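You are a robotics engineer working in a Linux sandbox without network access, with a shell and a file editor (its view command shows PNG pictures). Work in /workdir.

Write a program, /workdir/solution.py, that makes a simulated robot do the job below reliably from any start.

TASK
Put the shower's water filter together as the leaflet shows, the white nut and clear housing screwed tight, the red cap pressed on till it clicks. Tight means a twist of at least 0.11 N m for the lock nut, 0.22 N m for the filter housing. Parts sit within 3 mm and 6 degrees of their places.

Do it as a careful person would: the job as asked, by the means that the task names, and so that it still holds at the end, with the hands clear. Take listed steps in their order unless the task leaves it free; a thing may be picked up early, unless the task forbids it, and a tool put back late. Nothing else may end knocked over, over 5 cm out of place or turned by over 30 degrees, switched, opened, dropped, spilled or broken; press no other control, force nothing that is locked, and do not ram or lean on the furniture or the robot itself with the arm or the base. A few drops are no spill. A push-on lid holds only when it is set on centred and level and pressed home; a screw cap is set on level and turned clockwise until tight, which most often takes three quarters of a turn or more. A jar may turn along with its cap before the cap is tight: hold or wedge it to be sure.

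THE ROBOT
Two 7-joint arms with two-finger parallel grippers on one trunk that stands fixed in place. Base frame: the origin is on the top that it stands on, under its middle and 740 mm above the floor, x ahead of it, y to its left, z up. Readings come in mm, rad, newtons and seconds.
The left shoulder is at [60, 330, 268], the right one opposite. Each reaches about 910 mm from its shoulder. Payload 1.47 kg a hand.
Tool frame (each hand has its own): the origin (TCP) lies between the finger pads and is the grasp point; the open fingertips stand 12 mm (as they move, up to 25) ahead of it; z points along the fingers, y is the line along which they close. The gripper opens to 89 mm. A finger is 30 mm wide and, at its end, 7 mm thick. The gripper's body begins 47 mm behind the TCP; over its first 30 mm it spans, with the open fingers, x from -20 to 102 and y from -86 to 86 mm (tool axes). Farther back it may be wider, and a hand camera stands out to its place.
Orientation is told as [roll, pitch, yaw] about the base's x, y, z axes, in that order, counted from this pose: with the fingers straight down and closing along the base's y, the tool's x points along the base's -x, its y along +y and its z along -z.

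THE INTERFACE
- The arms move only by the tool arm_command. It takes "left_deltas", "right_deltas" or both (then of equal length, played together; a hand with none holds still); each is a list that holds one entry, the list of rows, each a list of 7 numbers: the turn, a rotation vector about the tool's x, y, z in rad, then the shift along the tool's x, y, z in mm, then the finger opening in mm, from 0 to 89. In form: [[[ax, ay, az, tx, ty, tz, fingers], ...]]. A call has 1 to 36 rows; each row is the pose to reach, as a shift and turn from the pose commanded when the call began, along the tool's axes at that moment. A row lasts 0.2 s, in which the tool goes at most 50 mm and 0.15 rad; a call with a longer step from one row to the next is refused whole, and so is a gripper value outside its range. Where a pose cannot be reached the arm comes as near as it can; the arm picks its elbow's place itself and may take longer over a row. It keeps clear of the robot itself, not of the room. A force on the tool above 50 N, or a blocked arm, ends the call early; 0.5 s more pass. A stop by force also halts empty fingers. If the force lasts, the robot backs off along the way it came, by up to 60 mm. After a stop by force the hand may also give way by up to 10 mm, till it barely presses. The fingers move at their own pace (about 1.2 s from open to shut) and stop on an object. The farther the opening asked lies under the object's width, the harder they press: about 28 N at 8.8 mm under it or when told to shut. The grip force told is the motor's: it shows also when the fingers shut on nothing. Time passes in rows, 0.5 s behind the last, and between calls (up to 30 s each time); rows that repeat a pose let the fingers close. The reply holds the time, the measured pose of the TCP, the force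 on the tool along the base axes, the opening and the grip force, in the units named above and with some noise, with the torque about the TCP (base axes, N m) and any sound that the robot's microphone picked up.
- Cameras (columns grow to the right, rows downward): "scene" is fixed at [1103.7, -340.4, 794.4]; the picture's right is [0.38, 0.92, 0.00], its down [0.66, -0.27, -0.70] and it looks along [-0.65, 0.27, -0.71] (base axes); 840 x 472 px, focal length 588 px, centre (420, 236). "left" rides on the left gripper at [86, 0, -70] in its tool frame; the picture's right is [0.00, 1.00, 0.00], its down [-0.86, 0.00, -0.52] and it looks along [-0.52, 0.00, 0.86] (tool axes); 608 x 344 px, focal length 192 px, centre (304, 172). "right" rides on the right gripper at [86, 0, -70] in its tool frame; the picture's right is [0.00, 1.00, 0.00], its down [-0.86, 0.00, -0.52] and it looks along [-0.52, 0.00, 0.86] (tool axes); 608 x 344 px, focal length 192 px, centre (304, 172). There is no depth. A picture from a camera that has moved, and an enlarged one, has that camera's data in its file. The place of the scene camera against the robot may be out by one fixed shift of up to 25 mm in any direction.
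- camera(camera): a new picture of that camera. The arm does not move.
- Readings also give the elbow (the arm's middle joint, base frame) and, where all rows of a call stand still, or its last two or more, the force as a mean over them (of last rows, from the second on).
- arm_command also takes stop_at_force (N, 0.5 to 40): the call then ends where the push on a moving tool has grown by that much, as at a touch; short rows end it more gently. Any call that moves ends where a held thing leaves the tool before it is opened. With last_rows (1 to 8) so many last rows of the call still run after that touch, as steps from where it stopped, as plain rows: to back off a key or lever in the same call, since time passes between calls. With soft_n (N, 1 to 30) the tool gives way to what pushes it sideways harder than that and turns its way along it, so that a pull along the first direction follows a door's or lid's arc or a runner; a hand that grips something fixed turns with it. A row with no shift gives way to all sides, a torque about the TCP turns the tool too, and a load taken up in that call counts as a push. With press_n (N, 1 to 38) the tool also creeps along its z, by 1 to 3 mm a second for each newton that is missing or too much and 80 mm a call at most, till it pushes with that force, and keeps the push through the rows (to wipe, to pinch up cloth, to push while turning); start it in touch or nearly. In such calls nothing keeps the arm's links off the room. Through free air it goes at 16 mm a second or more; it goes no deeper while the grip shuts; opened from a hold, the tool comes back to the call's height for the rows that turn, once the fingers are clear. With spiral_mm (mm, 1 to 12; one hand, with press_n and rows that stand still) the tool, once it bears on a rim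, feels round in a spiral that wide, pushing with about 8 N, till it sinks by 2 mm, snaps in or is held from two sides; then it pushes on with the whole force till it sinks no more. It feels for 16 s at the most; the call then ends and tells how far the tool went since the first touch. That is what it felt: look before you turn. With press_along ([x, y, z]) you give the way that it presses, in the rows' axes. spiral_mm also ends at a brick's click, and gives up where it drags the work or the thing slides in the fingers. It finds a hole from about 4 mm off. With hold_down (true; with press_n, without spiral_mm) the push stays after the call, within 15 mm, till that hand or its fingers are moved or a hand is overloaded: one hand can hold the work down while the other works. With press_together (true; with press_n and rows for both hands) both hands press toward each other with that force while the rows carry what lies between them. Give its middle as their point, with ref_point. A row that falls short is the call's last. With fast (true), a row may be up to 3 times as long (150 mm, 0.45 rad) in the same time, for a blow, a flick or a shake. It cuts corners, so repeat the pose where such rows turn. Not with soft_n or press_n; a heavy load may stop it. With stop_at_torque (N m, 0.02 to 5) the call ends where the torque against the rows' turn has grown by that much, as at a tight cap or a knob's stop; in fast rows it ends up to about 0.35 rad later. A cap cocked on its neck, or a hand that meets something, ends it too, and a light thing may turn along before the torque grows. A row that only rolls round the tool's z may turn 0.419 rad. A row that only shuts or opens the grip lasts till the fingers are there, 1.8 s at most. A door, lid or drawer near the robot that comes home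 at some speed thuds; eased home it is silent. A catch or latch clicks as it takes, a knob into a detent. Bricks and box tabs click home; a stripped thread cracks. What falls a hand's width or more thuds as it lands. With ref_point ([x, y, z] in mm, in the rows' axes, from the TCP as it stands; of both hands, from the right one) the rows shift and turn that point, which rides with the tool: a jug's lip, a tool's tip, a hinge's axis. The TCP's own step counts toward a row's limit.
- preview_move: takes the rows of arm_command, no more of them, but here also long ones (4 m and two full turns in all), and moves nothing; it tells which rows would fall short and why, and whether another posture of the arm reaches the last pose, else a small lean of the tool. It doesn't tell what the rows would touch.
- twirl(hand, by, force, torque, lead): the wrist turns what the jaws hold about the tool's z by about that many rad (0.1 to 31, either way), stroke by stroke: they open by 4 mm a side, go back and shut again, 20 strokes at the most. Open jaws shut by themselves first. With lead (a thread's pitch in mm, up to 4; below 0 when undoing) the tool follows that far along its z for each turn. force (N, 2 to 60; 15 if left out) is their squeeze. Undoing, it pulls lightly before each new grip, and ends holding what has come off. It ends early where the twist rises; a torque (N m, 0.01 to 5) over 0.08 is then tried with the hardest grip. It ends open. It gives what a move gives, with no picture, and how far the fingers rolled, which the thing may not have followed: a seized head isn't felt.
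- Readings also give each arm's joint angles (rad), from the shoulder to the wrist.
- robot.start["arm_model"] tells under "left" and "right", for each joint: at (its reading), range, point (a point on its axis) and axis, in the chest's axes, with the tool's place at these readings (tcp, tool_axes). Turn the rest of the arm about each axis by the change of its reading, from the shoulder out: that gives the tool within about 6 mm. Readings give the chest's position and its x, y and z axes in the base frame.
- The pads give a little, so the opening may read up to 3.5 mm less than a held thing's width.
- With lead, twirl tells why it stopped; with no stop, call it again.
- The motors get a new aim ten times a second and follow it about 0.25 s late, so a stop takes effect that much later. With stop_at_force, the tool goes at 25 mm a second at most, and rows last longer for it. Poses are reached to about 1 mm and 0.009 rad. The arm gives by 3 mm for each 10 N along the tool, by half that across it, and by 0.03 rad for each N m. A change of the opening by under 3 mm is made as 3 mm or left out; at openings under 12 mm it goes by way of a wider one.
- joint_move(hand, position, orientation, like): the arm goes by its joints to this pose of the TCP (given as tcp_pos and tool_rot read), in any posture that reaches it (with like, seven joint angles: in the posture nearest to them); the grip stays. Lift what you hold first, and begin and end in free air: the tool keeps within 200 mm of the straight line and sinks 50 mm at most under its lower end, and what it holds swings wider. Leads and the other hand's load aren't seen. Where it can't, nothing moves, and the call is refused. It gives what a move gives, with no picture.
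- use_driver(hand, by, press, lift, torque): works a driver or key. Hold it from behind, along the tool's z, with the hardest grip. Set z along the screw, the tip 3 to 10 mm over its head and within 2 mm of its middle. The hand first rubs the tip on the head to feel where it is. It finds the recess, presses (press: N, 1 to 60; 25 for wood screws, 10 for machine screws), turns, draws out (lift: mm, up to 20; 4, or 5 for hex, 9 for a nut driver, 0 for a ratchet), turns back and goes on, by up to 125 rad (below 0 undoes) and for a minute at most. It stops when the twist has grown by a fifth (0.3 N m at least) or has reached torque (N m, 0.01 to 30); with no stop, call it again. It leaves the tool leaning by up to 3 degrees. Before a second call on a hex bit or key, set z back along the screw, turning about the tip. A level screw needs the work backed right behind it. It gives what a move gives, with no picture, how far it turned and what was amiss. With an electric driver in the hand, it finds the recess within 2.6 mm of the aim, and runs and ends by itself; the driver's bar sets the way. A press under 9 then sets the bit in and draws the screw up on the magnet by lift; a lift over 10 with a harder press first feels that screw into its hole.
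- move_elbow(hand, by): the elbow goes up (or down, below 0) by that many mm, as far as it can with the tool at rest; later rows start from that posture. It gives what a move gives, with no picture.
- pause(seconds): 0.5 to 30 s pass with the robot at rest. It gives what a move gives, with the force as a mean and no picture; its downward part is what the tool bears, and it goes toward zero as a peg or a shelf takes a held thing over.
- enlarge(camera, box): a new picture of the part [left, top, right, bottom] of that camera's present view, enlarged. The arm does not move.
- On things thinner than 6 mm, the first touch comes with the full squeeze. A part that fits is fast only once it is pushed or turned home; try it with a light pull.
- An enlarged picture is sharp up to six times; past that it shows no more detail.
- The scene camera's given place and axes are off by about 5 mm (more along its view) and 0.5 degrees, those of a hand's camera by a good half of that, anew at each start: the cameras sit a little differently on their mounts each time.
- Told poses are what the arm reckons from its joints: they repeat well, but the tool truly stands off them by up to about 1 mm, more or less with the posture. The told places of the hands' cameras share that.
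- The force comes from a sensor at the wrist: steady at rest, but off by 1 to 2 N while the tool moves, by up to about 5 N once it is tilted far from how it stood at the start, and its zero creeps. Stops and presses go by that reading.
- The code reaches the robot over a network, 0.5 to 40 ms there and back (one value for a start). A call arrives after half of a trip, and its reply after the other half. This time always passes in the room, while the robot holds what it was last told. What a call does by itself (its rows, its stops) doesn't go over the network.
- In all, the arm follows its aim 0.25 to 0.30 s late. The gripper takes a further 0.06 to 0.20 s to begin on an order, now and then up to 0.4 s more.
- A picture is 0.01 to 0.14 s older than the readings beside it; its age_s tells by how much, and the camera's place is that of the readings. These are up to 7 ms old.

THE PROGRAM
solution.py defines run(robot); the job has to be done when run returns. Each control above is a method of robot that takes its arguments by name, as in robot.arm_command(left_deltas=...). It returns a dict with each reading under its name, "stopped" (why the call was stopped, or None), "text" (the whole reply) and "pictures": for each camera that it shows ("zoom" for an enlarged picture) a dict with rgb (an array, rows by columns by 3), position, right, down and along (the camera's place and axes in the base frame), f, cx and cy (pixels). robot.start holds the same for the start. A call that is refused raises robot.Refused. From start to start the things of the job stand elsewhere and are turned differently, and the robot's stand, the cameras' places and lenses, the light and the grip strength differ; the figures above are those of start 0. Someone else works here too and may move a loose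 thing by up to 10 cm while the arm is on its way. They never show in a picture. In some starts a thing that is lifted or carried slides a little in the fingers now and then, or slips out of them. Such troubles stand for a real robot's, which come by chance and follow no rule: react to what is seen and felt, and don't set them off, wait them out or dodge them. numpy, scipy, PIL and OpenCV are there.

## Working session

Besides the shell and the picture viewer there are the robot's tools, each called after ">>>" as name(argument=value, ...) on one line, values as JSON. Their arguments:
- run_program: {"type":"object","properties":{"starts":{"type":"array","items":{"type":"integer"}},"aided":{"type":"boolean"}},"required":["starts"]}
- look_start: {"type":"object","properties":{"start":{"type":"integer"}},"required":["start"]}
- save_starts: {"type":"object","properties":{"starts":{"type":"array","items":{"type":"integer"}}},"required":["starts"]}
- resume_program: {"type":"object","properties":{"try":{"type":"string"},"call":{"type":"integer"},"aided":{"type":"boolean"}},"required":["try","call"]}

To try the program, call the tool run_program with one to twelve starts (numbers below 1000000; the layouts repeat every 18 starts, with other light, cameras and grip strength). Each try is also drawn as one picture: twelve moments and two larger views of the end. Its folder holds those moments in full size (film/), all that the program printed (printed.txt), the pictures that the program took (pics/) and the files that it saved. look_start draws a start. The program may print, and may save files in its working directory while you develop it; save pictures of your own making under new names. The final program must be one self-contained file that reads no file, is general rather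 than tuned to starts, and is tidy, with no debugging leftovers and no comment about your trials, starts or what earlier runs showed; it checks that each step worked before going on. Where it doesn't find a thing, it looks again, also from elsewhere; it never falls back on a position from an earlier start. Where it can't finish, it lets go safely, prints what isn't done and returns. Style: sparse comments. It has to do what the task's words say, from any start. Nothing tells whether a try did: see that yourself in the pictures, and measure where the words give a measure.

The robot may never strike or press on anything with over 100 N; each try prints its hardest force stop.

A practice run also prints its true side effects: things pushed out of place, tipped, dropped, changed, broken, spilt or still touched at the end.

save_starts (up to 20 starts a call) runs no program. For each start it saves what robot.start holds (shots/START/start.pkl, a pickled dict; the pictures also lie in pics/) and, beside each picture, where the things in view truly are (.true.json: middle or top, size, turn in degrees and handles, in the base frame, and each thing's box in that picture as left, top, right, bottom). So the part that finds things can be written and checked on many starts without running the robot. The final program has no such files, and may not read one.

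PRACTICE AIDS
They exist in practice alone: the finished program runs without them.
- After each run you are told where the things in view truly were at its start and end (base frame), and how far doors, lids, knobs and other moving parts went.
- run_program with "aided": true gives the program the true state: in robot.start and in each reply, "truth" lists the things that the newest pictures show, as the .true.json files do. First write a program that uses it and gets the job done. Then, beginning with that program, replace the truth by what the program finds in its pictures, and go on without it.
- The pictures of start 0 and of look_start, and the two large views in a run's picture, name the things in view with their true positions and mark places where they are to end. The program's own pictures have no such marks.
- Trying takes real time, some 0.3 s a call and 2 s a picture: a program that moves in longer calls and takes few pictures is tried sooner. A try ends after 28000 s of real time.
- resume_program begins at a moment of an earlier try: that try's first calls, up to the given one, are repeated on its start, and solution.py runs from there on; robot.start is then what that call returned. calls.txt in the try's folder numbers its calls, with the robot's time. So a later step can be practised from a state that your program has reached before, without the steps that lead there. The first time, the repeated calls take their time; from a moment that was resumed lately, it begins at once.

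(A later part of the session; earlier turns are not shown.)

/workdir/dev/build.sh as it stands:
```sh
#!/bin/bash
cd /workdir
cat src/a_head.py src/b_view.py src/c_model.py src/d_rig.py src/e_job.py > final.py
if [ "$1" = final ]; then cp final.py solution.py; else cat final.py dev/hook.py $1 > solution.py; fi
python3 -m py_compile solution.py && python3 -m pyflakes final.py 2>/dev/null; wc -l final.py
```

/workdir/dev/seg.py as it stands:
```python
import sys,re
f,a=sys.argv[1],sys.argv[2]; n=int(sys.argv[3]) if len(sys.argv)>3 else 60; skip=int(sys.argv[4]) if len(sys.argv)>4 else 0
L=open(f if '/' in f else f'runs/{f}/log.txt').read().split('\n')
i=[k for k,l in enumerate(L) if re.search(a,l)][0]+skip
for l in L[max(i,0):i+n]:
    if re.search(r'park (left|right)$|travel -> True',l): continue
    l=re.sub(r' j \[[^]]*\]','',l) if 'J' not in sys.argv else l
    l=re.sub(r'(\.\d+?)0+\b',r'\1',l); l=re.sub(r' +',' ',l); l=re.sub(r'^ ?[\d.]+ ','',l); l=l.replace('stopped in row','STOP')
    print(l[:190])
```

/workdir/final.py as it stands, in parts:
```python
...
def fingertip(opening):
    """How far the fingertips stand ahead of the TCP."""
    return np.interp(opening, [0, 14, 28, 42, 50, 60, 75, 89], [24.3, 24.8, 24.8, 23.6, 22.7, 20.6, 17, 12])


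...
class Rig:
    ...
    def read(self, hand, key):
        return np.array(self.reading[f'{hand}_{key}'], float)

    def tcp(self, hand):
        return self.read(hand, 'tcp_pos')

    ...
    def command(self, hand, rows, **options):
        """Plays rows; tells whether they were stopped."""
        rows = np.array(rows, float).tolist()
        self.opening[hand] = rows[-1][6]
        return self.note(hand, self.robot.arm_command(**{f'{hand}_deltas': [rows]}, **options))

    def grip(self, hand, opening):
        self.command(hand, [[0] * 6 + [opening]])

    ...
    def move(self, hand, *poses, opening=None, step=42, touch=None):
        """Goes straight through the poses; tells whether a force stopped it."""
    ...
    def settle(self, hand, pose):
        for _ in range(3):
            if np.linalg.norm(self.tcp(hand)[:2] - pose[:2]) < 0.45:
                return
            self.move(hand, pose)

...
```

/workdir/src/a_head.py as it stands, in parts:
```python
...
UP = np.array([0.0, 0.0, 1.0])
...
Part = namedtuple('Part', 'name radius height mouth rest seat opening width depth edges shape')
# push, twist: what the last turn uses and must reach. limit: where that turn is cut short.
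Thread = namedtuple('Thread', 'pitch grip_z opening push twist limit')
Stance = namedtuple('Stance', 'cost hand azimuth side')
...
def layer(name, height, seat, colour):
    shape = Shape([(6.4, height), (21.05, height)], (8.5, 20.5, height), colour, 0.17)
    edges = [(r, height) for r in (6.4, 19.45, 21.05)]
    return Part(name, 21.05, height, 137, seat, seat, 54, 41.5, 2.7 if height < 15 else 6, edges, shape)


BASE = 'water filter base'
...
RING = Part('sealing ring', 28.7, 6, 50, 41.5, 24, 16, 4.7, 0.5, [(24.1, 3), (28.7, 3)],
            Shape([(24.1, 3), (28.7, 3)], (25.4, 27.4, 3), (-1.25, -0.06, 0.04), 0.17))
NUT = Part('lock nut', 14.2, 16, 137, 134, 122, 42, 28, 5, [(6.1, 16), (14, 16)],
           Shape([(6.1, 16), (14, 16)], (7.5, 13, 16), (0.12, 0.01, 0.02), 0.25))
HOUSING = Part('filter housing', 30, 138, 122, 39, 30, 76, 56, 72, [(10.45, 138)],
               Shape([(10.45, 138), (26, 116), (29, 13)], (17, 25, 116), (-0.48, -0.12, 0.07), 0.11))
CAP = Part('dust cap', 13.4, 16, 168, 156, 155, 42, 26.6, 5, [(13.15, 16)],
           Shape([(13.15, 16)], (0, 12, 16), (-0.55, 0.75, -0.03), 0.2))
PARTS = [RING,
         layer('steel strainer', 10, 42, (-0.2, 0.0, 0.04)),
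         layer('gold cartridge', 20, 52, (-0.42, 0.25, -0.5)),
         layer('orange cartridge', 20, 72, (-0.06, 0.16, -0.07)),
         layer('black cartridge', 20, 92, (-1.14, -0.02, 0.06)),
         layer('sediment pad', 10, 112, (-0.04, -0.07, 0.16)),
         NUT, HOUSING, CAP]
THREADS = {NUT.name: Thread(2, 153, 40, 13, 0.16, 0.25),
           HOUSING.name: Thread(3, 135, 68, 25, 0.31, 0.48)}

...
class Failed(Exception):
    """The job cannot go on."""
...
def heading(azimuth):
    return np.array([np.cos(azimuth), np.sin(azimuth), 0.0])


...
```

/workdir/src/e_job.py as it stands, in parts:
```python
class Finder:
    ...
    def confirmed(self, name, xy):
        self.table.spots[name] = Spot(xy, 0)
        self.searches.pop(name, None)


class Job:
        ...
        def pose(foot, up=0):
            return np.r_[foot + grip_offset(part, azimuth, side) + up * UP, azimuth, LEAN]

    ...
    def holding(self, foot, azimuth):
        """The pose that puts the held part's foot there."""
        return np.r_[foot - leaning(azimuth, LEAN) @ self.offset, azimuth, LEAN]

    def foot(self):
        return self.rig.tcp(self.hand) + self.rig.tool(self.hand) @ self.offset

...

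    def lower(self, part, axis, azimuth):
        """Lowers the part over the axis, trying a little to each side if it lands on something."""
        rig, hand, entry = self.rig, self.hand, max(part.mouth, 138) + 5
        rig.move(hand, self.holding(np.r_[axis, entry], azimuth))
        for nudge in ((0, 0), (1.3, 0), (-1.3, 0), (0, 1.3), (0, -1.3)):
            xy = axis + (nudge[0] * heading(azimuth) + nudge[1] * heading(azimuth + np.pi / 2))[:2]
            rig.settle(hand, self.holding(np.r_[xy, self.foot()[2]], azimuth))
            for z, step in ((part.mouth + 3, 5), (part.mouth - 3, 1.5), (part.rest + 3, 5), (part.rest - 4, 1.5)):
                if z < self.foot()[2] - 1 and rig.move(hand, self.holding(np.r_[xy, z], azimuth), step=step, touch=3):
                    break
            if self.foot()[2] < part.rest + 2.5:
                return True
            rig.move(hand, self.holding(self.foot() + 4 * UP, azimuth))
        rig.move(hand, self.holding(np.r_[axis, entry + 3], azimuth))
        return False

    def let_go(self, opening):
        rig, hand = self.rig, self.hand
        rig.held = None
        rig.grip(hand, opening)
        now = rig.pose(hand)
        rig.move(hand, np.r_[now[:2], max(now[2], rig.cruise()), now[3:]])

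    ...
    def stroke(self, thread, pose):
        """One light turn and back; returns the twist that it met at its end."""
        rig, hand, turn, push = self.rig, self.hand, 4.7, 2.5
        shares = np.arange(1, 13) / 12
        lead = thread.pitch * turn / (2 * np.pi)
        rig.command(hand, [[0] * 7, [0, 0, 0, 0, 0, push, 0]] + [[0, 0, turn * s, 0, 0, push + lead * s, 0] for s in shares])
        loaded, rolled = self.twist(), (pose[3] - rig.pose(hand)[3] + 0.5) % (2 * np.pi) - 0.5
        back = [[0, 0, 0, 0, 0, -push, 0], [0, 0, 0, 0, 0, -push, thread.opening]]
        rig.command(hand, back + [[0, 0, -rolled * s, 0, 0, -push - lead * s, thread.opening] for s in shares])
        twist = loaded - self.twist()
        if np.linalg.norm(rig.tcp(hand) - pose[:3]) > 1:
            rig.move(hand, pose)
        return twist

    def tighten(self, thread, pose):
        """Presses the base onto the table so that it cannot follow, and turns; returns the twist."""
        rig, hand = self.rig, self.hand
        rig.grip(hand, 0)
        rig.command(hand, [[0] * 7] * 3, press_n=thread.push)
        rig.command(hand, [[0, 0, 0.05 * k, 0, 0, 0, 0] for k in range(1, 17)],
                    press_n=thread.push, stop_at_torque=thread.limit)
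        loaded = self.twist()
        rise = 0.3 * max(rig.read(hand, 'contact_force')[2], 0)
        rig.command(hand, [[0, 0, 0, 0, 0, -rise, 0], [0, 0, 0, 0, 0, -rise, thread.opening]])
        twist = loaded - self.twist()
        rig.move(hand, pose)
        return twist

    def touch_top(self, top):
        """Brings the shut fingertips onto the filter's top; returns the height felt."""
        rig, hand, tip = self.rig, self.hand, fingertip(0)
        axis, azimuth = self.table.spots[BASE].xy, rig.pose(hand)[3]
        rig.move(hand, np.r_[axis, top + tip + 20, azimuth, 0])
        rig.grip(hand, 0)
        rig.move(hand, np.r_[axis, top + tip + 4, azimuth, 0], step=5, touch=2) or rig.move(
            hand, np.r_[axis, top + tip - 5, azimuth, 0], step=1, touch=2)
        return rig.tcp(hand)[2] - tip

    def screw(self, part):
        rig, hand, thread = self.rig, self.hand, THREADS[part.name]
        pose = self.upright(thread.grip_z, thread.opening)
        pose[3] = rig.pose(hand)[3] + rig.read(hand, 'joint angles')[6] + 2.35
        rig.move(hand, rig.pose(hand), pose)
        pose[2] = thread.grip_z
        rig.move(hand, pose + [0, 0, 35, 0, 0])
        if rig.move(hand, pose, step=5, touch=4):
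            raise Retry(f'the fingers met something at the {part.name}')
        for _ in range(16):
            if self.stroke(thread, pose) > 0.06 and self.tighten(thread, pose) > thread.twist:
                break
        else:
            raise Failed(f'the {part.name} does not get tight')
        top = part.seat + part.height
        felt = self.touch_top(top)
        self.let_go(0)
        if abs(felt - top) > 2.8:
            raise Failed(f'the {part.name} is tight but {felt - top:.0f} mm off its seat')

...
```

```bash
cd /workdir; python3 - <<'E'
p='src/a_head.py'; s=open(p).read()
s=s.replace("""# push, twist: what the last turn uses and must reach. limit: where that turn is cut short.
Thread = namedtuple('Thread', 'pitch grip_z opening push twist limit')""","""# Twists: seated ends the light turning, aim is tried for under the push, tight must be reached.
Thread = namedtuple('Thread', 'pitch grip_z opening push seated aim tight')""")
s=s.replace("Thread(2, 153, 40, 13, 0.16, 0.25)","Thread(2, 156, 42, 19, 0.05, 0.17, 0.125)").replace("Thread(3, 135, 68, 25, 0.31, 0.48)","Thread(3, 135, 70, 28, 0.08, 0.31, 0.25)")
s=s.replace("""PARTS = [RING,
         layer('steel strainer', 10, 42, (-0.2, 0.0, 0.04)),
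         layer('gold cartridge', 20, 52, (-0.42, 0.25, -0.5)),
         layer('orange cartridge', 20, 72, (-0.06, 0.16, -0.07)),
         layer('black cartridge', 20, 92, (-1.14, -0.02, 0.06)),
         layer('sediment pad', 10, 112, (-0.04, -0.07, 0.16)),
         NUT, HOUSING, CAP]
""","""LAYERS = [layer('steel strainer', 10, 42, (-0.2, 0.0, 0.04)),
          layer('gold cartridge', 20, 52, (-0.42, 0.25, -0.5)),
          layer('orange cartridge', 20, 72, (-0.06, 0.16, -0.07)),
          layer('black cartridge', 20, 92, (-1.14, -0.02, 0.06)),
          layer('sediment pad', 10, 112, (-0.04, -0.07, 0.16))]
PARTS = [RING, *LAYERS, NUT, HOUSING, CAP]
""")
open(p,'w').write(s)
p='src/e_job.py'; s=open(p).read()
a=s.index("    def lower(self"); b=s.index("    def let_go(")
s=s[:a]+'''    def lower(self, part, axis, azimuth):
        """Lowers the part over the axis, trying a little to each side if it lands on something."""
        rig, hand, entry = self.rig, self.hand, max(part.mouth, 138) + 5
        firm, slack = (8, 7) if part in LAYERS else (3, 2.5)
        stages = ((part.mouth + 3, 5, 3), (part.mouth - 3, 1.5, 3), (part.rest + 3, 5, firm), (part.rest - 4, 1.5, 3))
        rig.move(hand, self.holding(np.r_[axis, entry], azimuth))
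        for nudge in ((0, 0), (1.3, 0), (-1.3, 0), (0, 1.3), (0, -1.3)):
            xy = axis + (nudge[0] * heading(azimuth) + nudge[1] * heading(azimuth + np.pi / 2))[:2]
            rig.settle(hand, self.holding(np.r_[xy, self.foot()[2]], azimuth))
            for z, step, touch in stages:
                if z < self.foot()[2] - 1 and rig.move(hand, self.holding(np.r_[xy, z], azimuth), step=step, touch=touch):
                    break
            if self.foot()[2] < part.rest + slack:
                return True
            rig.move(hand, self.holding(self.foot() + 4 * UP, azimuth))
        if part in LAYERS and self.foot()[2] < part.mouth - 10:
            return True
        rig.move(hand, self.holding(np.r_[axis, entry + 3], azimuth))
        return False

'''+s[b:]
s=s.replace("rig, hand, turn, push = self.rig, self.hand, 4.7, 2.5","rig, hand, turn, push = self.rig, self.hand, 4.7, 3.5")
a=s.index("    def tighten(self"); b=s.index("    def touch_top(")
s=s[:a]+'''    def tighten(self, part, push, pose):
        """Turns while pressing the base onto the table so that it cannot follow; returns the twist."""
        rig, hand, twists = self.rig, self.hand, []
        rig.grip(hand, 0)
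        rig.command(hand, [[0] * 7] * 3, press_n=push)
        for count, step in ((5, 0.1), (2, 0.03), (2, 0.03)):
            rig.command(hand, [[0, 0, step * k, 0, 0, 0, 0] for k in range(1, count + 1)], press_n=push)
            # Fingers that have slid down onto the pad no longer twist the nut alone.
            if part is NUT and rig.tcp(hand)[2] - fingertip(part.width) < part.seat + 1.5:
                break
            twists.append(self.twist())
        pose[:2] = rig.tcp(hand)[:2]
        rise = 0.6 * max(rig.read(hand, 'contact_force')[2], 0)
        rig.command(hand, [[0, 0, 0, 0, 0, -rise, 0], [0, 0, 0, 0, 0, -rise, THREADS[part.name].opening]])
        rig.move(hand, pose)
        self.finder.confirmed(BASE, pose[:2].copy())
        return max(twists) - self.twist() if twists else None

'''+s[b:]
a=s.index("        for _ in range(16):\n"); b=s.index("        top = part.seat + part.height\n        felt")
s=s[:a]+'''        push, best = thread.push, 0
        for _ in range(7):
            if best < 2 * thread.seated and not any(self.stroke(thread, pose) > thread.seated for _ in range(13)):
                raise Failed(f'the {part.name} turns without end')
            twist = self.tighten(part, push, pose)
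            push += -2 if twist is None else 1
            best = max(best, twist or 0)
            if best >= thread.aim:
                break
        if best < thread.tight:
            raise Failed(f'the {part.name} does not get tight')
        print(f'The {part.name} took a twist of {best:.2f} N m.')
'''+s[b:]
open(p,'w').write(s)
E
dev/build.sh; python3 dev/seg.py 021_start3 "not gripped well" 22 3
```

```text
1139 final.py
#182 . arm r 5 [632.9,-140.4,205.5] F [0.1,0.4,-0.7] M 0.02 w 11.9 
#182 pick lock nut
#182 approach lock nut
#182 pickings -> [St(1.4,r,1.58,0),St(1.5,r,1.76,0),St(1.6,r,1.41,0),St(1.7,r,1.23,0)..38]
#184 . arm r 3 [634.4,-185.4,204.9] F [-0.3,0.3,-0.2] M -0.01 w 83.5 
#184 first_reached -> St(1.4,r,1.58,0)
#184 glance right [633.6, -135.1] lock nut
#185 . pic 41 {camera:right, box:[131,85,476,280]} 
#185 find -> {lock nut:[[642.6, -164.1],0.637], dust cap:[[695.6, -136.1],0.414], filter ho:[[771.6, -161.1],0.147]}
#185 <- glance True
#185 pickings -> [St(1.4,r,1.58,0),St(1.5,r,1.41,0),St(1.5,r,1.76,0),St(1.6,r,0.71,0)..26]
#187 . arm r 1 [642.6,-168.4,205.1] F [-0.4,0.5,-0.1] M -0.03 w 42.1 
#187 first_reached -> St(1.4,r,1.58,0)
#187 <- approach St(1.4,r,1.58,0)
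#188 . arm r 5 [642.4,-169.6,71.9] F [-0.1,0.0,0.0] M 0.01 w 42.1 
#189 . pic 42 {camera:right, box:[247,191,361,255]} 
#189 truth lock nut [645.0,-164.0,12.0] [4.0,20.0] tilt 0
#189 fit [642.6, -164.1] [[6.1,20],[14,20]] 8 -> [[643.5, -163.5],0.648]
```

>>> run_program(starts=[0,4,5,6,7,8,9,17], aided=true)

```text
start 0: the program ran to its end; ended at 447 s after 332 calls; force stops 0; side effects: none; picture: runs/025_start0/film.png
truly, at the start (base frame, mm): water filter base middle [444.0, -150.0, 69.0], turned -3.0 degrees; sealing ring middle [666.0, -217.0, 14.0], turned 93.0 degrees; steel strainer middle [325.0, -140.0, 9.0], turned 90.0 degrees; gold cartridge middle [248.0, -214.0, 14.0], turned -149.0 degrees; orange cartridge middle [250.0, -140.0, 14.0], turned 90.0 degrees; black cartridge middle [325.0, -220.0, 14.0], turned 90.0 degrees; sediment pad middle [164.0, -167.0, 9.0], turned -54.0 degrees; lock nut middle [637.0, -138.0, 12.0], turned 93.0 degrees; filter housing middle [775.0, -155.0, 73.0], turned 93.0 degrees; dust cap middle [700.0, -134.0, 12.0], turned 93.0 degrees; filter leaflet middle [680.0, 141.0, 133.0], turned 12.0 degrees; small red t-shirt middle [296.0, 146.0, 11.0], its own corners (two of the hem, then the upper outer ends) [[269.0, 255.0, 12.0], [343.0, 255.0, 8.0], [362.0, 176.0, 9.0], [231.0, 174.0, 11.0]], the middle of its top edge [291.0, 258.0, 8.0], 27% lying open; filter layer tray middle [250.0, -180.0, 7.0], turned 0.0 degrees; filter housing tray middle [714.0, -179.0, 7.0], turned 3.0 degrees
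truly, at the end (base frame, mm): water filter base middle [444.0, -156.0, 69.0], turned 156.0 degrees; sealing ring middle [445.0, -157.0, 27.0], turned -49.0 degrees; steel strainer middle [445.0, -156.0, 47.0], turned -87.0 degrees; gold cartridge middle [445.0, -156.0, 62.0], turned 12.0 degrees; orange cartridge middle [445.0, -156.0, 82.0], turned -115.0 degrees; black cartridge middle [445.0, -156.0, 102.0], turned -115.0 degrees; sediment pad middle [445.0, -156.0, 117.0], turned 101.0 degrees; lock nut middle [444.0, -156.0, 130.0], turned -122.0 degrees; filter housing middle [444.0, -156.0, 99.0], turned 170.0 degrees; dust cap middle [444.0, -156.0, 163.0], turned 92.0 degrees
The lock nut took a twist of 0.17 N m.
The filter housing took a twist of 0.33 N m.
The filter is put together.
t 446.9 real 1076 cpu 18

start 4: the program ran to its end; ended at 445 s after 328 calls; force stops 0; side effects: none; picture: runs/025_start4/film.png
truly, at the start (base frame, mm): water filter base middle [462.0, -177.0, 69.0], turned -150.0 degrees; sealing ring middle [660.0, -216.0, 14.0], turned 90.0 degrees; steel strainer middle [339.0, -188.0, 9.0], turned 81.0 degrees; gold cartridge middle [180.0, -72.0, 10.0], turned -96.0 degrees; orange cartridge middle [265.0, -176.0, 14.0], turned 81.0 degrees; black cartridge middle [326.0, -267.0, 14.0], turned 81.0 degrees; sediment pad middle [191.0, -164.0, 9.0], turned 81.0 degrees; lock nut middle [635.0, -135.0, 12.0], turned 90.0 degrees; filter housing middle [772.0, -160.0, 73.0], turned 90.0 degrees; dust cap middle [698.0, -135.0, 12.0], turned 90.0 degrees; filter leaflet middle [658.0, 125.0, 133.0], turned 3.0 degrees; small red t-shirt middle [296.0, 146.0, 11.0], its own corners (two of the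 hem, then the upper outer ends) [[269.0, 255.0, 12.0], [343.0, 255.0, 8.0], [362.0, 176.0, 9.0], [231.0, 174.0, 11.0]], the middle of its top edge [291.0, 258.0, 8.0], 27% lying open; filter layer tray middle [258.0, -216.0, 7.0], turned -9.0 degrees
truly, at the end (base frame, mm): water filter base middle [458.0, -177.0, 69.0], turned -2.0 degrees; sealing ring middle [458.0, -176.0, 27.0], turned -115.0 degrees; steel strainer middle [458.0, -177.0, 47.0], turned -108.0 degrees; gold cartridge middle [458.0, -177.0, 62.0], turned 49.0 degrees; orange cartridge middle [458.0, -177.0, 82.0], turned -136.0 degrees; black cartridge middle [458.0, -177.0, 102.0], turned -136.0 degrees; sediment pad middle [458.0, -177.0, 117.0], turned -143.0 degrees; lock nut middle [458.0, -177.0, 130.0], turned -136.0 degrees; filter housing middle [458.0, -177.0, 99.0], turned 166.0 degrees; dust cap middle [458.0, -177.0, 163.0], turned 85.0 degrees
The lock nut took a twist of 0.19 N m.
The filter housing took a twist of 0.36 N m.
The filter is put together.
t 444.9 real 1013 cpu 18

start 5: the program ran to its end; ended at 465 s after 344 calls; force stops 0; side effects: none; picture: runs/025_start5/film.png
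truly, at the start (base frame, mm): water filter base middle [440.0, -154.0, 69.0], turned -131.0 degrees; sealing ring middle [653.0, -204.0, 14.0], turned 93.0 degrees; steel strainer middle [325.0, -140.0, 9.0], turned 90.0 degrees; gold cartridge middle [165.0, -72.0, 10.0], turned 114.0 degrees; orange cartridge middle [250.0, -140.0, 14.0], turned 90.0 degrees; black cartridge middle [325.0, -220.0, 14.0], turned 90.0 degrees; sediment pad middle [175.0, -193.0, 9.0], turned -56.0 degrees; lock nut middle [624.0, -124.0, 12.0], turned 93.0 degrees; filter housing middle [762.0, -143.0, 73.0], turned 93.0 degrees; dust cap middle [687.0, -121.0, 12.0], turned 93.0 degrees; small red t-shirt middle [296.0, 146.0, 11.0], its own corners (two of the hem, then the upper outer ends) [[269.0, 255.0, 12.0], [343.0, 255.0, 8.0], [362.0, 176.0, 9.0], [231.0, 174.0, 11.0]], the middle of its top edge [291.0, 258.0, 8.0], 27% lying open; filter leaflet middle [671.0, 128.0, 133.0], turned -16.0 degrees; filter layer tray middle [250.0, -180.0, 7.0], turned 0.0 degrees
truly, at the end (base frame, mm): water filter base middle [448.0, -151.0, 69.0], turned 112.0 degrees; sealing ring middle [447.0, -151.0, 27.0], turned -14.0 degrees; steel strainer middle [447.0, -152.0, 47.0], turned -20.0 degrees; gold cartridge middle [447.0, -152.0, 62.0], turned -7.0 degrees; orange cartridge middle [448.0, -152.0, 82.0], turned -33.0 degrees; black cartridge middle [448.0, -152.0, 102.0], turned -32.0 degrees; sediment pad middle [447.0, -152.0, 117.0], turned -180.0 degrees; lock nut middle [448.0, -151.0, 130.0], turned -40.0 degrees; filter housing middle [448.0, -151.0, 99.0], turned 166.0 degrees; dust cap middle [448.0, -151.0, 163.0], turned 98.0 degrees
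Trying again: the steel strainer is no longer under the hand.
The lock nut took a twist of 0.20 N m.
The filter housing took a twist of 0.33 N m.
The filter is put together.
t 464.6 real 1053 cpu 19

start 6: the program ran to its end; ended at 519 s after 429 calls; force stops 0; side effects: none; picture: runs/025_start6/film.png
truly, at the start (base frame, mm): water filter base middle [485.0, -145.0, 69.0], turned 95.0 degrees; sealing ring middle [651.0, -209.0, 14.0], turned 90.0 degrees; steel strainer middle [326.0, -138.0, 9.0], turned 91.0 degrees; gold cartridge middle [197.0, -210.0, 14.0], turned 81.0 degrees; orange cartridge middle [251.0, -139.0, 14.0], turned 91.0 degrees; black cartridge middle [327.0, -218.0, 14.0], turned 91.0 degrees; sediment pad middle [176.0, -140.0, 9.0], turned 91.0 degrees; lock nut middle [627.0, -127.0, 12.0], turned 90.0 degrees; filter housing middle [763.0, -153.0, 73.0], turned 90.0 degrees; dust cap middle [690.0, -128.0, 12.0], turned 90.0 degrees; filter layer tray middle [251.0, -179.0, 7.0], turned 1.0 degrees; filter leaflet middle [708.0, 145.0, 133.0], turned -6.0 degrees; small red t-shirt middle [296.0, 146.0, 11.0], its own corners (two of the hem, then the upper outer ends) [[269.0, 255.0, 12.0], [343.0, 255.0, 8.0], [362.0, 176.0, 9.0], [231.0, 174.0, 11.0]], the middle of its top edge [291.0, 258.0, 8.0], 27% lying open; filter housing tray middle [701.0, -173.0, 7.0], turned 0.0 degrees
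truly, at the end (base frame, mm): water filter base middle [498.0, -142.0, 69.0], turned 161.0 degrees; sealing ring middle [497.0, -142.0, 27.0], turned 152.0 degrees; steel strainer middle [316.0, -140.0, 9.0], turned 82.0 degrees; gold cartridge middle [497.0, -142.0, 52.0], turned 122.0 degrees; orange cartridge middle [497.0, -142.0, 72.0], turned 158.0 degrees; black cartridge middle [498.0, -141.0, 92.0], turned 150.0 degrees; sediment pad middle [498.0, -141.0, 107.0], turned 135.0 degrees; lock nut middle [498.0, -142.0, 130.0], turned 158.0 degrees; filter housing middle [498.0, -142.0, 99.0], turned 125.0 degrees; dust cap middle [498.0, -142.0, 163.0], turned 86.0 degrees
Trying again: the steel strainer slipped out of the fingers.
The lock nut took a twist of 0.26 N m.
The filter housing took a twist of 0.35 N m.
The filter is put together.
t 518.6 real 1159 cpu 20

start 7: the program ran to its end; ended at 451 s after 329 calls; force stops 0; side effects: none; picture: runs/025_start7/film.png
truly, at the start (base frame, mm): water filter base middle [465.0, -114.0, 69.0], turned -41.0 degrees; sealing ring middle [650.0, -213.0, 14.0], turned 87.0 degrees; steel strainer middle [327.0, -166.0, 9.0], turned 89.0 degrees; gold cartridge middle [239.0, -264.0, 14.0], turned -119.0 degrees; orange cartridge middle [252.0, -165.0, 14.0], turned 89.0 degrees; black cartridge middle [326.0, -246.0, 14.0], turned 89.0 degrees; sediment pad middle [161.0, -183.0, 9.0], turned 123.0 degrees; lock nut middle [629.0, -131.0, 12.0], turned 87.0 degrees; filter housing middle [765.0, -161.0, 73.0], turned 87.0 degrees; dust cap middle [692.0, -133.0, 12.0], turned 87.0 degrees; filter leaflet middle [626.0, 80.0, 133.0], turned 1.0 degrees; small red t-shirt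 middle [296.0, 146.0, 11.0], its own corners (two of the hem, then the upper outer ends) [[269.0, 255.0, 12.0], [343.0, 255.0, 8.0], [362.0, 176.0, 9.0], [231.0, 174.0, 11.0]], the middle of its top edge [291.0, 258.0, 8.0], 27% lying open; filter layer tray middle [252.0, -205.0, 7.0], turned -1.0 degrees; filter housing tray middle [702.0, -179.0, 7.0], turned -3.0 degrees
truly, at the end (base frame, mm): water filter base middle [477.0, -98.0, 69.0], turned -97.0 degrees; sealing ring middle [476.0, -98.0, 27.0], turned 43.0 degrees; steel strainer middle [477.0, -97.0, 47.0], turned 16.0 degrees; gold cartridge middle [477.0, -98.0, 62.0], turned -71.0 degrees; orange cartridge middle [477.0, -97.0, 82.0], turned 4.0 degrees; black cartridge middle [477.0, -98.0, 102.0], turned -5.0 degrees; sediment pad middle [478.0, -98.0, 117.0], turned 20.0 degrees; lock nut middle [477.0, -98.0, 130.0], turned -23.0 degrees; filter housing middle [765.0, -164.0, 73.0], turned 100.0 degrees; dust cap middle [692.0, -133.0, 12.0], turned 87.0 degrees
The lock nut took a twist of 0.17 N m.
Trying again: the filter housing slipped out of the fingers.
The filter housing took a twist of 0.31 N m.
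Stopped: the filter housing is tight but -6 mm off its seat. Not done: filter housing, dust cap
t 451.5 real 1162 cpu 17

start 8: the program ran to its end; ended at 439 s after 325 calls; force stops 0; side effects: none; picture: runs/025_start8/film.png
truly, at the start (base frame, mm): water filter base middle [484.0, -112.0, 69.0], turned 25.0 degrees; sealing ring middle [660.0, -216.0, 14.0], turned 90.0 degrees; steel strainer middle [325.0, -140.0, 9.0], turned 90.0 degrees; gold cartridge middle [149.0, -69.0, 10.0], turned -164.0 degrees; orange cartridge middle [250.0, -140.0, 14.0], turned 90.0 degrees; black cartridge middle [325.0, -220.0, 14.0], turned 90.0 degrees; sediment pad middle [242.0, -206.0, 9.0], turned -104.0 degrees; lock nut middle [635.0, -135.0, 12.0], turned 90.0 degrees; filter housing middle [772.0, -160.0, 73.0], turned 90.0 degrees; dust cap middle [698.0, -135.0, 12.0], turned 90.0 degrees; filter leaflet middle [703.0, 127.0, 133.0], turned 16.0 degrees; small red t-shirt middle [296.0, 146.0, 11.0], its own corners (two of the hem, then the upper outer ends) [[269.0, 255.0, 12.0], [343.0, 255.0, 8.0], [362.0, 176.0, 9.0], [231.0, 174.0, 11.0]], the middle of its top edge [291.0, 258.0, 8.0], 27% lying open; filter layer tray middle [250.0, -180.0, 7.0], turned 0.0 degrees; filter housing tray middle [710.0, -180.0, 7.0], turned 0.0 degrees
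truly, at the end (base frame, mm): water filter base middle [488.0, -114.0, 69.0], turned -177.0 degrees; sealing ring middle [489.0, -115.0, 27.0], turned -119.0 degrees; steel strainer middle [488.0, -114.0, 47.0], turned -119.0 degrees; gold cartridge middle [488.0, -114.0, 62.0], turned -19.0 degrees; orange cartridge middle [488.0, -114.0, 82.0], turned -119.0 degrees; black cartridge middle [488.0, -114.0, 102.0], turned -118.0 degrees; sediment pad middle [488.0, -114.0, 117.0], turned 53.0 degrees; lock nut middle [488.0, -114.0, 130.0], turned -156.0 degrees; filter housing middle [488.0, -114.0, 99.0], turned 166.0 degrees; dust cap middle [488.0, -114.0, 163.0], turned 78.0 degrees
The lock nut took a twist of 0.21 N m.
The filter housing took a twist of 0.33 N m.
The filter is put together.
t 438.6 real 990 cpu 18

start 9: the program ran to its end; ended at 482 s after 376 calls; force stops 0; side effects: none; picture: runs/025_start9/film.png
truly, at the start (base frame, mm): water filter base middle [489.0, -164.0, 69.0], turned -176.0 degrees; sealing ring middle [652.0, -206.0, 14.0], turned 89.0 degrees; steel strainer middle [330.0, -160.0, 9.0], turned 86.0 degrees; gold cartridge middle [195.0, -236.0, 14.0], turned -7.0 degrees; orange cartridge middle [255.0, -154.0, 14.0], turned 86.0 degrees; black cartridge middle [324.0, -239.0, 14.0], turned 86.0 degrees; sediment pad middle [180.0, -149.0, 9.0], turned 86.0 degrees; lock nut middle [628.0, -125.0, 12.0], turned 89.0 degrees; filter housing middle [765.0, -152.0, 73.0], turned 89.0 degrees; dust cap middle [691.0, -126.0, 12.0], turned 89.0 degrees; filter layer tray middle [252.0, -194.0, 7.0], turned -4.0 degrees; filter leaflet middle [710.0, 125.0, 133.0], turned -5.0 degrees; small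 red t-shirt middle [296.0, 146.0, 11.0], its own corners (two of the hem, then the upper outer ends) [[269.0, 255.0, 12.0], [343.0, 255.0, 8.0], [362.0, 176.0, 9.0], [231.0, 174.0, 11.0]], the middle of its top edge [291.0, 258.0, 8.0], 27% lying open
truly, at the end (base frame, mm): water filter base middle [493.0, -167.0, 69.0], turned -53.0 degrees; sealing ring middle [493.0, -167.0, 27.0], turned -166.0 degrees; steel strainer middle [494.0, -167.0, 47.0], turned -155.0 degrees; gold cartridge middle [494.0, -166.0, 62.0], turned 107.0 degrees; orange cartridge middle [493.0, -166.0, 82.0], turned -157.0 degrees; black cartridge middle [493.0, -167.0, 102.0], turned -157.0 degrees; sediment pad middle [494.0, -167.0, 117.0], turned -171.0 degrees; lock nut middle [493.0, -167.0, 130.0], turned -166.0 degrees; filter housing middle [493.0, -167.0, 99.0], turned 117.0 degrees; dust cap middle [493.0, -167.0, 163.0], turned 86.0 degrees
Trying again: the sealing ring slipped out of the fingers.
Trying again: the lock nut is no longer under the hand.
The lock nut took a twist of 0.21 N m.
The filter housing took a twist of 0.34 N m.
The filter is put together.
t 482.1 real 1084 cpu 23

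start 17: the program ran to its end; ended at 503 s after 380 calls; force stops 0; side effects: none; picture: runs/025_start17/film.png
truly, at the start (base frame, mm): water filter base middle [533.0, -20.0, 69.0], turned 98.0 degrees; sealing ring middle [566.0, 210.0, 14.0], turned 180.0 degrees; steel strainer middle [473.0, -123.0, 9.0], turned -179.0 degrees; gold cartridge middle [509.0, -263.0, 14.0], turned 54.0 degrees; orange cartridge middle [474.0, -198.0, 14.0], turned -179.0 degrees; black cartridge middle [553.0, -122.0, 14.0], turned -179.0 degrees; sediment pad middle [638.0, -331.0, 5.0], turned 152.0 degrees; lock nut middle [485.0, 185.0, 12.0], turned 180.0 degrees; filter housing middle [510.0, 322.0, 73.0], turned 180.0 degrees; dust cap middle [485.0, 248.0, 12.0], turned 180.0 degrees; filter leaflet middle [249.0, 165.0, 133.0], turned 95.0 degrees; filter layer tray middle [514.0, -198.0, 7.0], turned 91.0 degrees; filter housing tray middle [530.0, 260.0, 7.0], turned 90.0 degrees; small red t-shirt middle [204.0, -154.0, 11.0], its own corners (two of the hem, then the upper outer ends) [[95.0, -181.0, 12.0], [95.0, -107.0, 8.0], [174.0, -88.0, 9.0], [176.0, -219.0, 11.0]], the middle of its top edge [92.0, -159.0, 8.0], 27% lying open
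truly, at the end (base frame, mm): water filter base middle [534.0, -20.0, 69.0], turned -114.0 degrees; sealing ring middle [534.0, -22.0, 27.0], turned -40.0 degrees; steel strainer middle [534.0, -20.0, 47.0], turned -28.0 degrees; gold cartridge middle [534.0, -21.0, 62.0], turned -136.0 degrees; orange cartridge middle [535.0, -20.0, 82.0], turned -19.0 degrees; black cartridge middle [535.0, -21.0, 102.0], turned -35.0 degrees; sediment pad middle [534.0, -21.0, 117.0], turned -43.0 degrees; lock nut middle [534.0, -20.0, 130.0], turned 73.0 degrees; filter housing middle [534.0, -20.0, 99.0], turned -114.0 degrees; dust cap middle [534.0, -20.0, 163.0], turned 179.0 degrees
Trying again: the fingers met something at the lock nut.
The lock nut took a twist of 0.23 N m.
The filter housing took a twist of 0.34 N m.
The filter is put together.
t 503.3 real 1068 cpu 23
```

```bash
cd /workdir; python3 dev/seg.py 025_start6 "place steel" 34 -3; echo; python3 dev/seg.py 025_start7 "place filter" 34 -3; echo; python3 dev/seg.py 025_start9 "place seal" 30 -3
```

```text
#55 . arm r 1 [327.4,-141.5,47.4] F [1.7,0.6,1.2] M 0.18 w 53.8 
#56 . arm r 4 {stop_at_f:3} [327.7,-140.7,35.5] F [1.6,0.3,1.4] M 0.15 w 53.8 
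#57 . arm r 1 [327.9,-141.0,35.1] F [1.4,0.7,1.7] M 0.17 w 41.6 
#57 place steel strainer
#57 carry steel strainer
#59 . arm r 12 [355.6,-151.7,207.9] F [1.5,0.6,1.0] M 0.15 w 10.9 STOP 6 (right hand): the held thing left the tool; the commanded pose is now the 
#59 !! travel Retry('the steel strainer slipped out of the fingers')
#59 !! first_reached Retry('the steel strainer slipped out of the fingers')
#59 !! carry Retry('the steel strainer slipped out of the fingers')
#59 !! place Retry('the steel strainer slipped out of the fingers')
#59 put_back
#60 . arm r 1 [355.7,-151.7,207.9] F [1.3,0.6,1.3] M 0.13 w 22.4 
#61 . arm r 1 [355.7,-151.7,207.9] F [1.5,0.6,1.2] M 0.15 w 22.4 
#61 stand_by right
#63 . arm r 6 [518.3,-208.1,204.4] F [1.8,0.3,1.5] M 0.16 w 88.3 
#63 first_reached -> St(0.5,r,2.06,0)
#63 glance right [485.13, -145.82] water filter base
#64 . pic 16 {camera:right, box:[133,71,475,265]} 
#64 truth water filter base [485.0,-144.0,69.0] [0.0,137.0] tilt 0
#64 truth sealing ring [485.0,-144.0,27.0] [24.0,30.0] tilt 0
#64 find -> {water fil:[[485.13, -144.82],0.452], lock nut:[[625.13, -126.82],0.301]}
#64 <- glance True
#64 <- stand_by [485.13, -144.82]
#64 sits steel strainer
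#66 . arm r 1 [507.9,-188.9,205.7] F [2.0,0.3,1.3] M 0.18 w 59.5 
#67 . pic 17 {camera:right, box:[251,151,359,212]} 
#67 truth water filter base [485.0,-144.0,69.0] [0.0,137.0] tilt 0
#67 truth sealing ring [485.0,-144.0,27.0] [24.0,30.0] tilt 0
#67 fit [485.13, -144.82] [[6.4,52],[19.45,52],[21.05,52]] 6 -> [[483.03, -141.32],0.184]
#67 has_colour -> True

#257 . arm r 1 [761.9,-162.9,173.9] F [0.6,-0.7,1.2] M 0.07 w 75.6 
#258 . arm r 18 {stop_at_f:3} [762.3,-161.6,102.2] F [0.9,-0.5,1.2] M 0.08 w 75.6 
#259 . arm r 1 [762.4,-161.8,102.4] F [0.5,-0.6,1.6] M 0.05 w 56.9 
#259 place filter housing
#259 carry filter housing
#261 . arm r 16 [761.8,-161.3,252.7] F [0.9,-0.8,1.3] M 0.09 w 0.0 STOP 5 (right hand): the held thing left the tool; the commanded pose is now the 
#261 !! travel Retry('the filter housing slipped out of the fingers')
#261 !! first_reached Retry('the filter housing slipped out of the fingers')
#261 !! carry Retry('the filter housing slipped out of the fingers')
#261 !! place Retry('the filter housing slipped out of the fingers')
#261 put_back
#262 . arm r 1 [762.0,-161.3,252.9] F [0.7,-1.0,1.5] M 0.1 w 12.0 
#263 . arm r 1 [761.9,-161.3,252.7] F [0.7,-1.1,1.1] M 0.12 w 12.0 
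#263 stand_by right
#265 . arm r 10 [405.9,-143.8,204.5] F [0.7,-0.7,1.2] M 0.08 w 88.3 
#265 first_reached -> St(0.2,r,0.5,0)
#265 glance right [467.3, -110.4] water filter base
#266 . pic 46 {camera:right, box:[133,72,474,266]} 
#266 truth water filter base [465.0,-113.0,69.0] [0.0,137.0] tilt 0
#266 truth sealing ring [466.0,-113.0,27.0] [24.0,30.0] tilt 0
#266 truth steel strainer [464.0,-113.0,47.0] [42.0,52.0] tilt 0
#266 truth gold cartridge [465.0,-113.0,62.0] [52.0,72.0] tilt 0
#266 truth orange cartridge [465.0,-114.0,82.0] [72.0,92.0] tilt 0
#266 truth black cartridge [465.0,-113.0,102.0] [92.0,112.0] tilt 0
#266 truth sediment pad [464.0,-113.0,117.0] [112.0,122.0] tilt 0
#266 truth lock nut [465.0,-113.0,130.0] [122.0,138.0] tilt 0
#266 find -> {water fil:[[465.3, -112.4],0.291]}
#266 <- glance True
#266 <- stand_by [465.3, -112.4]
#266 sits filter housing
#268 . arm r 1 [421.5,-136.2,205.6] F [0.6,-0.7,1.0] M 0.08 w 75.6 

#32 . arm r 1 [662.5,-230.7,51.3] F [0.0,0.5,-0.3] M -0.04 w 16.6 
#33 . arm r 3 {stop_at_f:3} [663.1,-230.9,39.9] F [0.2,0.4,0.1] M -0.02 w 16.6 
#34 . arm r 1 [663.1,-231.0,39.8] F [0.0,0.1,0.1] M -0.01 w 4.0 
#34 place sealing ring
#34 carry sealing ring
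#36 . arm r 12 [661.7,-230.4,190.4] F [0.3,-0.2,-0.4] M 0.03 w 0.0 STOP 4 (right hand): the held thing left the tool; the commanded pose is now the 
#36 !! travel Retry('the sealing ring slipped out of the fingers')
#36 !! first_reached Retry('the sealing ring slipped out of the fingers')
#36 !! carry Retry('the sealing ring slipped out of the fingers')
#36 !! place Retry('the sealing ring slipped out of the fingers')
#36 put_back
#37 . arm r 1 [662.1,-230.3,190.9] F [0.3,0.6,0.0] M -0.04 w 11.9 
#38 . arm r 1 [661.9,-230.2,204.0] F [0.0,0.2,-0.5] M -0.02 w 11.9 
#38 stand_by right
#40 . arm r 7 [426.8,-196.8,206.4] F [0.5,0.2,-0.3] M 0.0 w 88.9 
#40 first_reached -> St(0.6,r,0.5,0)
#40 glance right [488.11, -162.68] water filter base
#41 . pic 12 {camera:right, box:[134,72,474,264]} 
#41 truth water filter base [489.0,-164.0,69.0] [0.0,137.0] tilt 0
#41 find -> {lock nut:[[628.11, -124.68],0.481], water fil:[[490.11, -163.68],0.274]}
#41 <- glance True
#41 <- stand_by [490.11, -163.68]
#41 sits sealing ring
#43 . arm r 1 [446.0,-187.7,204.6] F [0.1,0.2,-0.3] M -0.01 w 60.1 
#44 . pic 13 {camera:right, box:[254,154,354,210]} 
#44 truth water filter base [489.0,-164.0,69.0] [0.0,137.0] tilt 0
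```

```bash
cd /workdir; python3 dev/seg.py 025_start17 "met something" 30 -10; echo; python3 dev/seg.py 025_start5 "no longer" 18 -8; echo;  python3 dev/seg.py 025_start9 "no longer" 18 -8; python3 dev/rstat.py 025 | grep -E "^runs|seal|lock|filt|dust|NOT|low:.[2-9]| t[3-9]"
```

```text
#221 . arm l 1 [490.6,184.5,204.5] F [-0.6,0.5,0.7] M 0.03 w 41.7 
#221 first_reached -> St(2.9,l,2.81,0)
#221 <- approach St(2.9,l,2.81,0)
#222 . arm l 5 [489.9,183.9,72.3] F [-0.9,0.5,0.5] M 0.02 w 41.7 
#223 . pic 46 {camera:left, box:[247,190,360,255]} 
#223 truth lock nut [485.0,185.0,12.0] [4.0,20.0] tilt 0
#223 fit [486.0, 186.0] [[6.1,20],[14,20]] 8 -> [[485.0, 186.5],0.483]
#224 . arm l 1 [490.2,185.1,54.9] F [-0.9,0.9,0.5] M 0.05 w 41.7 
#225 . arm l 5 {stop_at_f:3} [489.0,185.2,41.1] F [-0.9,0.6,0.3] M 0.04 w 41.7 STOP 5 (left hand): the force on the tool changed by as much as was asked; the c 
#225 !! pick Retry('the fingers met something at the lock nut')
#225 put_back
#226 . arm l 1 [489.1,185.0,41.3] F [-0.9,0.5,0.4] M 0.02 w 53.7 
#227 . arm l 5 [489.8,185.2,205.3] F [-0.8,0.6,0.6] M 0.03 w 53.7 
#227 pick lock nut
#227 approach lock nut
#227 pickings -> [St(2.9,l,2.81,0),St(3.6,r,2.63,0),St(3.7,l,2.63,0),St(5.2,l,-1.04,0)..41]
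#229 . arm l 3 [531.9,170.8,204.5] F [-0.8,0.6,0.6] M 0.03 w 88.5 
#229 first_reached -> St(2.9,l,2.81,0)
#229 glance left [485.0, 186.5] lock nut
#230 . pic 47 {camera:left, box:[130,83,476,279]} 
#230 find -> {lock nut:[[517.0, 218.5],0.667], dust cap:[[486.0, 248.5],0.47], filter ho:[[510.0, 324.5],0.161]}
#230 <- glance True
#230 pickings -> [St(3.7,l,2.81,0),St(4.1,l,2.63,0),St(6.2,l,2.98,0),St(9.6,l,0.88,0)..18]
#232 . arm l 3 [522.1,216.5,205.3] F [-0.8,0.4,0.6] M 0.01 w 42.3 
#232 first_reached -> St(3.7,l,2.81,0)

#59 . arm r 3 [324.8,-136.6,205.0] F [-0.2,0.0,-0.9] M -0.02 w 54.0 
#59 first_reached -> St(2.0,r,-1.22,0)
#59 <- approach St(2.0,r,-1.22,0)
#60 . arm r 5 [324.8,-137.7,66.1] F [0.1,0.1,-0.9] M -0.04 w 54.0 
#61 . pic 16 {camera:right, box:[232,185,376,266]} 
#61 fit [326.0, -140.5] [[6.4,14],[19.45,14],[21.05,14]] 8 -> [[322.9, -140.1],0.04]
#61 !! pick Retry('the steel strainer is no longer under the hand')
#61 put_back
#62 . arm r 1 [324.8,-137.6,66.1] F [0.0,0.1,-0.8] M -0.04 w 65.9 
#63 . arm r 5 [324.8,-137.2,205.6] F [-0.5,0.0,-1.2] M 0.02 w 65.9 
#63 pick steel strainer
#63 approach steel strainer
#63 pickings -> [St(1.8,r,-1.39,0),St(1.8,r,-1.22,0),St(2.3,r,-1.57,0),St(3.0,r,-1.74,0)..5]
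#65 . arm r 3 [317.5,-92.2,204.7] F [-0.1,0.0,-0.8] M -0.02 w 88.8 

#211 . arm r 3 [628.3,-128.5,204.7] F [0.6,-0.2,0.2] M 0.05 w 42.1 
#211 first_reached -> St(1.6,r,1.58,0)
#211 <- approach St(1.6,r,1.58,0)
#212 . arm r 5 [628.9,-129.5,72.7] F [0.2,0.3,0.4] M 0.02 w 42.1 
#213 . pic 46 {camera:right, box:[248,189,361,253]} 
#213 fit [628.61, -123.85] [[6.1,20],[14,20]] 8 -> [[622.21, -126.75],0.097]
#213 !! pick Retry('the lock nut is no longer under the hand')
#213 put_back
#214 . arm r 1 [628.9,-129.4,72.8] F [0.3,0.4,0.4] M 0.03 w 54.0 
#215 . arm r 5 [628.5,-129.4,204.8] F [0.6,-0.1,0.1] M 0.06 w 54.0 
#215 pick lock nut
#215 approach lock nut
#215 pickings -> [St(1.6,r,1.58,0),St(1.6,r,1.76,0),St(1.8,r,1.93,0),St(1.9,r,1.41,0)..35]
#217 . arm r 3 [629.2,-174.4,205.4] F [0.2,0.1,0.0] M 0.02 w 88.9 
runs/025_start0  SURVEY
  seal: SWING axis 0.46/0.69 hold d(-0.3,1.3) s0.51 dz5.8 t6 low:T1 sits:T s0.65 d(-1.1,2.3)
  lock: axis 0.38/0.71 hold d(-0.3,0.4) s0.37 dz7.4 t0 low:T1 sits:T s0.72 d(-0.9,-1.5)
  filt: axis 0.54/0.74 hold d(0.3,0.7) s0.49 dz69.4 t0 low:T1 sits:T s0.62 d(-0.2,-1.2)
  dust: axis 0.29/0.60 hold d(-0.2,0.8) s0.74 dz8.4 t0 low:T1 sits:T s0.67 d(-0.2,0.0)
runs/025_start17  SURVEY
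  seal: SWING SWING SWING axis 0.41/0.60 hold d(-0.4,-0.1) s0.46 dz2.8 t0 low:T1 sits:T s0.60 d(0.1,0.8)
  lock: SWING !! pick Retry('the fingers met something at the lock nut') axis 0.48/0.72 hold d(0.3,0.0) s0.37 dz8.1 t1 low:T1 sits:T s0.63 d(-0.8,0.0)
  filt: axis 0.54/0.73 hold d(2.0,0.3) s0.73 dz69.1 t1 low:T1 sits:T s0.74 d(-2.0,-0.6)
  dust: axis 0.26/0.70 hold d(0.6,0.1) s0.81 dz8.2 t1 low:T1 sits:T s0.74 d(0.0,-0.7)
runs/025_start4  SURVEY
  seal: SWING axis 0.47/0.71 hold d(-4.5,-2.1) s0.46 dz3.9 t1 low:T1 sits:T s0.53 d(-1.2,-0.2)
  lock: axis 0.43/0.77 hold d(-0.9,-0.7) s0.36 dz8.1 t0 low:T1 sits:T s0.60 d(0.4,0.7)
  filt: axis 0.52/0.70 hold d(-0.9,0.5) s0.64 dz69.1 t0 low:T1 sits:T s0.73 d(-0.9,-0.7)
  dust: axis 0.28/0.63 hold d(-0.5,-0.1) s0.73 dz8.9 t1 low:T1 sits:T s0.74 d(0.5,0.3)
runs/025_start5  SURVEY
  seal: SWING axis 0.43/0.70 hold d(0.0,3.3) s0.52 dz3.8 t2 low:T1 sits:T s0.60 d(4.9,1.3)
  lock: axis 0.41/0.72 hold d(0.6,-1.0) s0.39 dz7.3 t6 low:T1 sits:T s0.73 d(0.7,0.8)
  filt: axis 0.57/0.70 hold d(1.2,-0.2) s0.61 dz69.5 t1 low:T1 sits:T s0.70 d(-0.1,0.0)
  dust: axis 0.30/0.56 hold d(1.6,-0.1) s0.75 dz9.0 t3 low:T1 sits:T s0.66 d(0.1,0.2)
runs/025_start6  SURVEY
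  seal: SWING axis 0.47/0.64 hold d(0.5,0.6) s0.55 dz5.1 t3 low:T1 sits:T s0.57 d(-1.0,1.6)
  gold: axis 0.26/0.23 hold d(-0.1,-0.2) s0.59 dz9.6 t1 low:F5 axis 0.26/0.23 hold d(0.4,-0.1) s0.60 dz9.5 t0 low:T1 sits:T s0.50 d(-0.4,-0.9)
  sedi: axis 0.31/0.19 hold d(-0.5,0.0) s0.67 dz5.0 t1 low:F5 axis 0.32/0.80 hold d(0.1,-0.1) s0.67 dz4.7 t2 low:T0 sits:T s0.45 d(2.4,-1.8)
  lock: axis 0.30/0.33 hold d(-0.9,0.3) s0.40 dz8.4 t1 low:F5 axis 0.31/0.42 hold d(-0.2,0.3) s0.41 dz8.1 t0 low:T1 sits:T s0.64 d(0.5,-0.5)
  filt: axis 0.53/0.69 hold d(1.2,0.7) s0.53 dz69.2 t0 low:T1 sits:T s0.70 d(-1.2,-0.4)
  dust: axis 0.37/0.68 hold d(-0.7,0.0) s0.75 dz8.2 t1 low:T1 sits:T s0.71 d(-0.2,0.6)
runs/025_start7  SURVEY
  seal: SWING axis 0.44/0.69 hold d(-0.9,-1.2) s0.51 dz4.3 t2 low:T1 sits:T s0.57 d(-0.6,1.2)
  lock: axis 0.45/0.65 hold d(-0.7,-0.6) s0.43 dz7.4 t1 low:T1 sits:T s0.62 d(0.0,-0.2)
  filt: !! place Retry('the filter housing slipped out of the fingers' sits:T s0.38 d(-5.0,-3.4) !! screw Failed('the filter housing is tight but -6 mm off its !! fit Failed('the filter housing is tight but -6 mm off its s
runs/025_start8  SURVEY
  seal: SWING axis 0.45/0.61 hold d(-1.6,-1.1) s0.47 dz2.9 t1 low:T1 sits:T s0.62 d(0.3,-1.6)
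  lock: axis 0.45/0.64 hold d(-2.1,-1.3) s0.39 dz8.5 t1 low:T1 sits:T s0.67 d(0.3,0.6)
  filt: axis 0.58/0.71 hold d(0.3,1.3) s0.50 dz67.7 t0 low:T1 sits:T s0.73 d(-0.1,-1.0)
  dust: axis 0.33/0.75 hold d(-0.2,-0.4) s0.80 dz8.1 t0 low:T1 sits:T s0.72 d(0.2,0.1)
runs/025_start9  SURVEY
  seal: SWING !! place Retry('the sealing ring slipped out of the fingers') sits:F s0.39 d(0.3,-0.3) axis 0.50/0.63 hold d(3.1,0.0) s0.50 dz5.2 t5 low:T1 sits:T s0.58 d(2.3,-2.1)
  lock: !! pick Retry('the lock nut is no longer under the hand') axis 0.41/0.74 hold d(0.5,0.9) s0.38 dz8.1 t1 low:T1 sits:T s0.70 d(-0.7,-0.5)
  filt: axis 0.57/0.69 hold d(0.4,-0.2) s0.61 dz68.7 t0 low:T1 sits:T s0.69 d(-0.6,0.2)
  dust: axis 0.30/0.63 hold d(1.3,-0.8) s0.77 dz8.0 t1 low:T1 sits:T s0.70 d(0.3,0.3)
```

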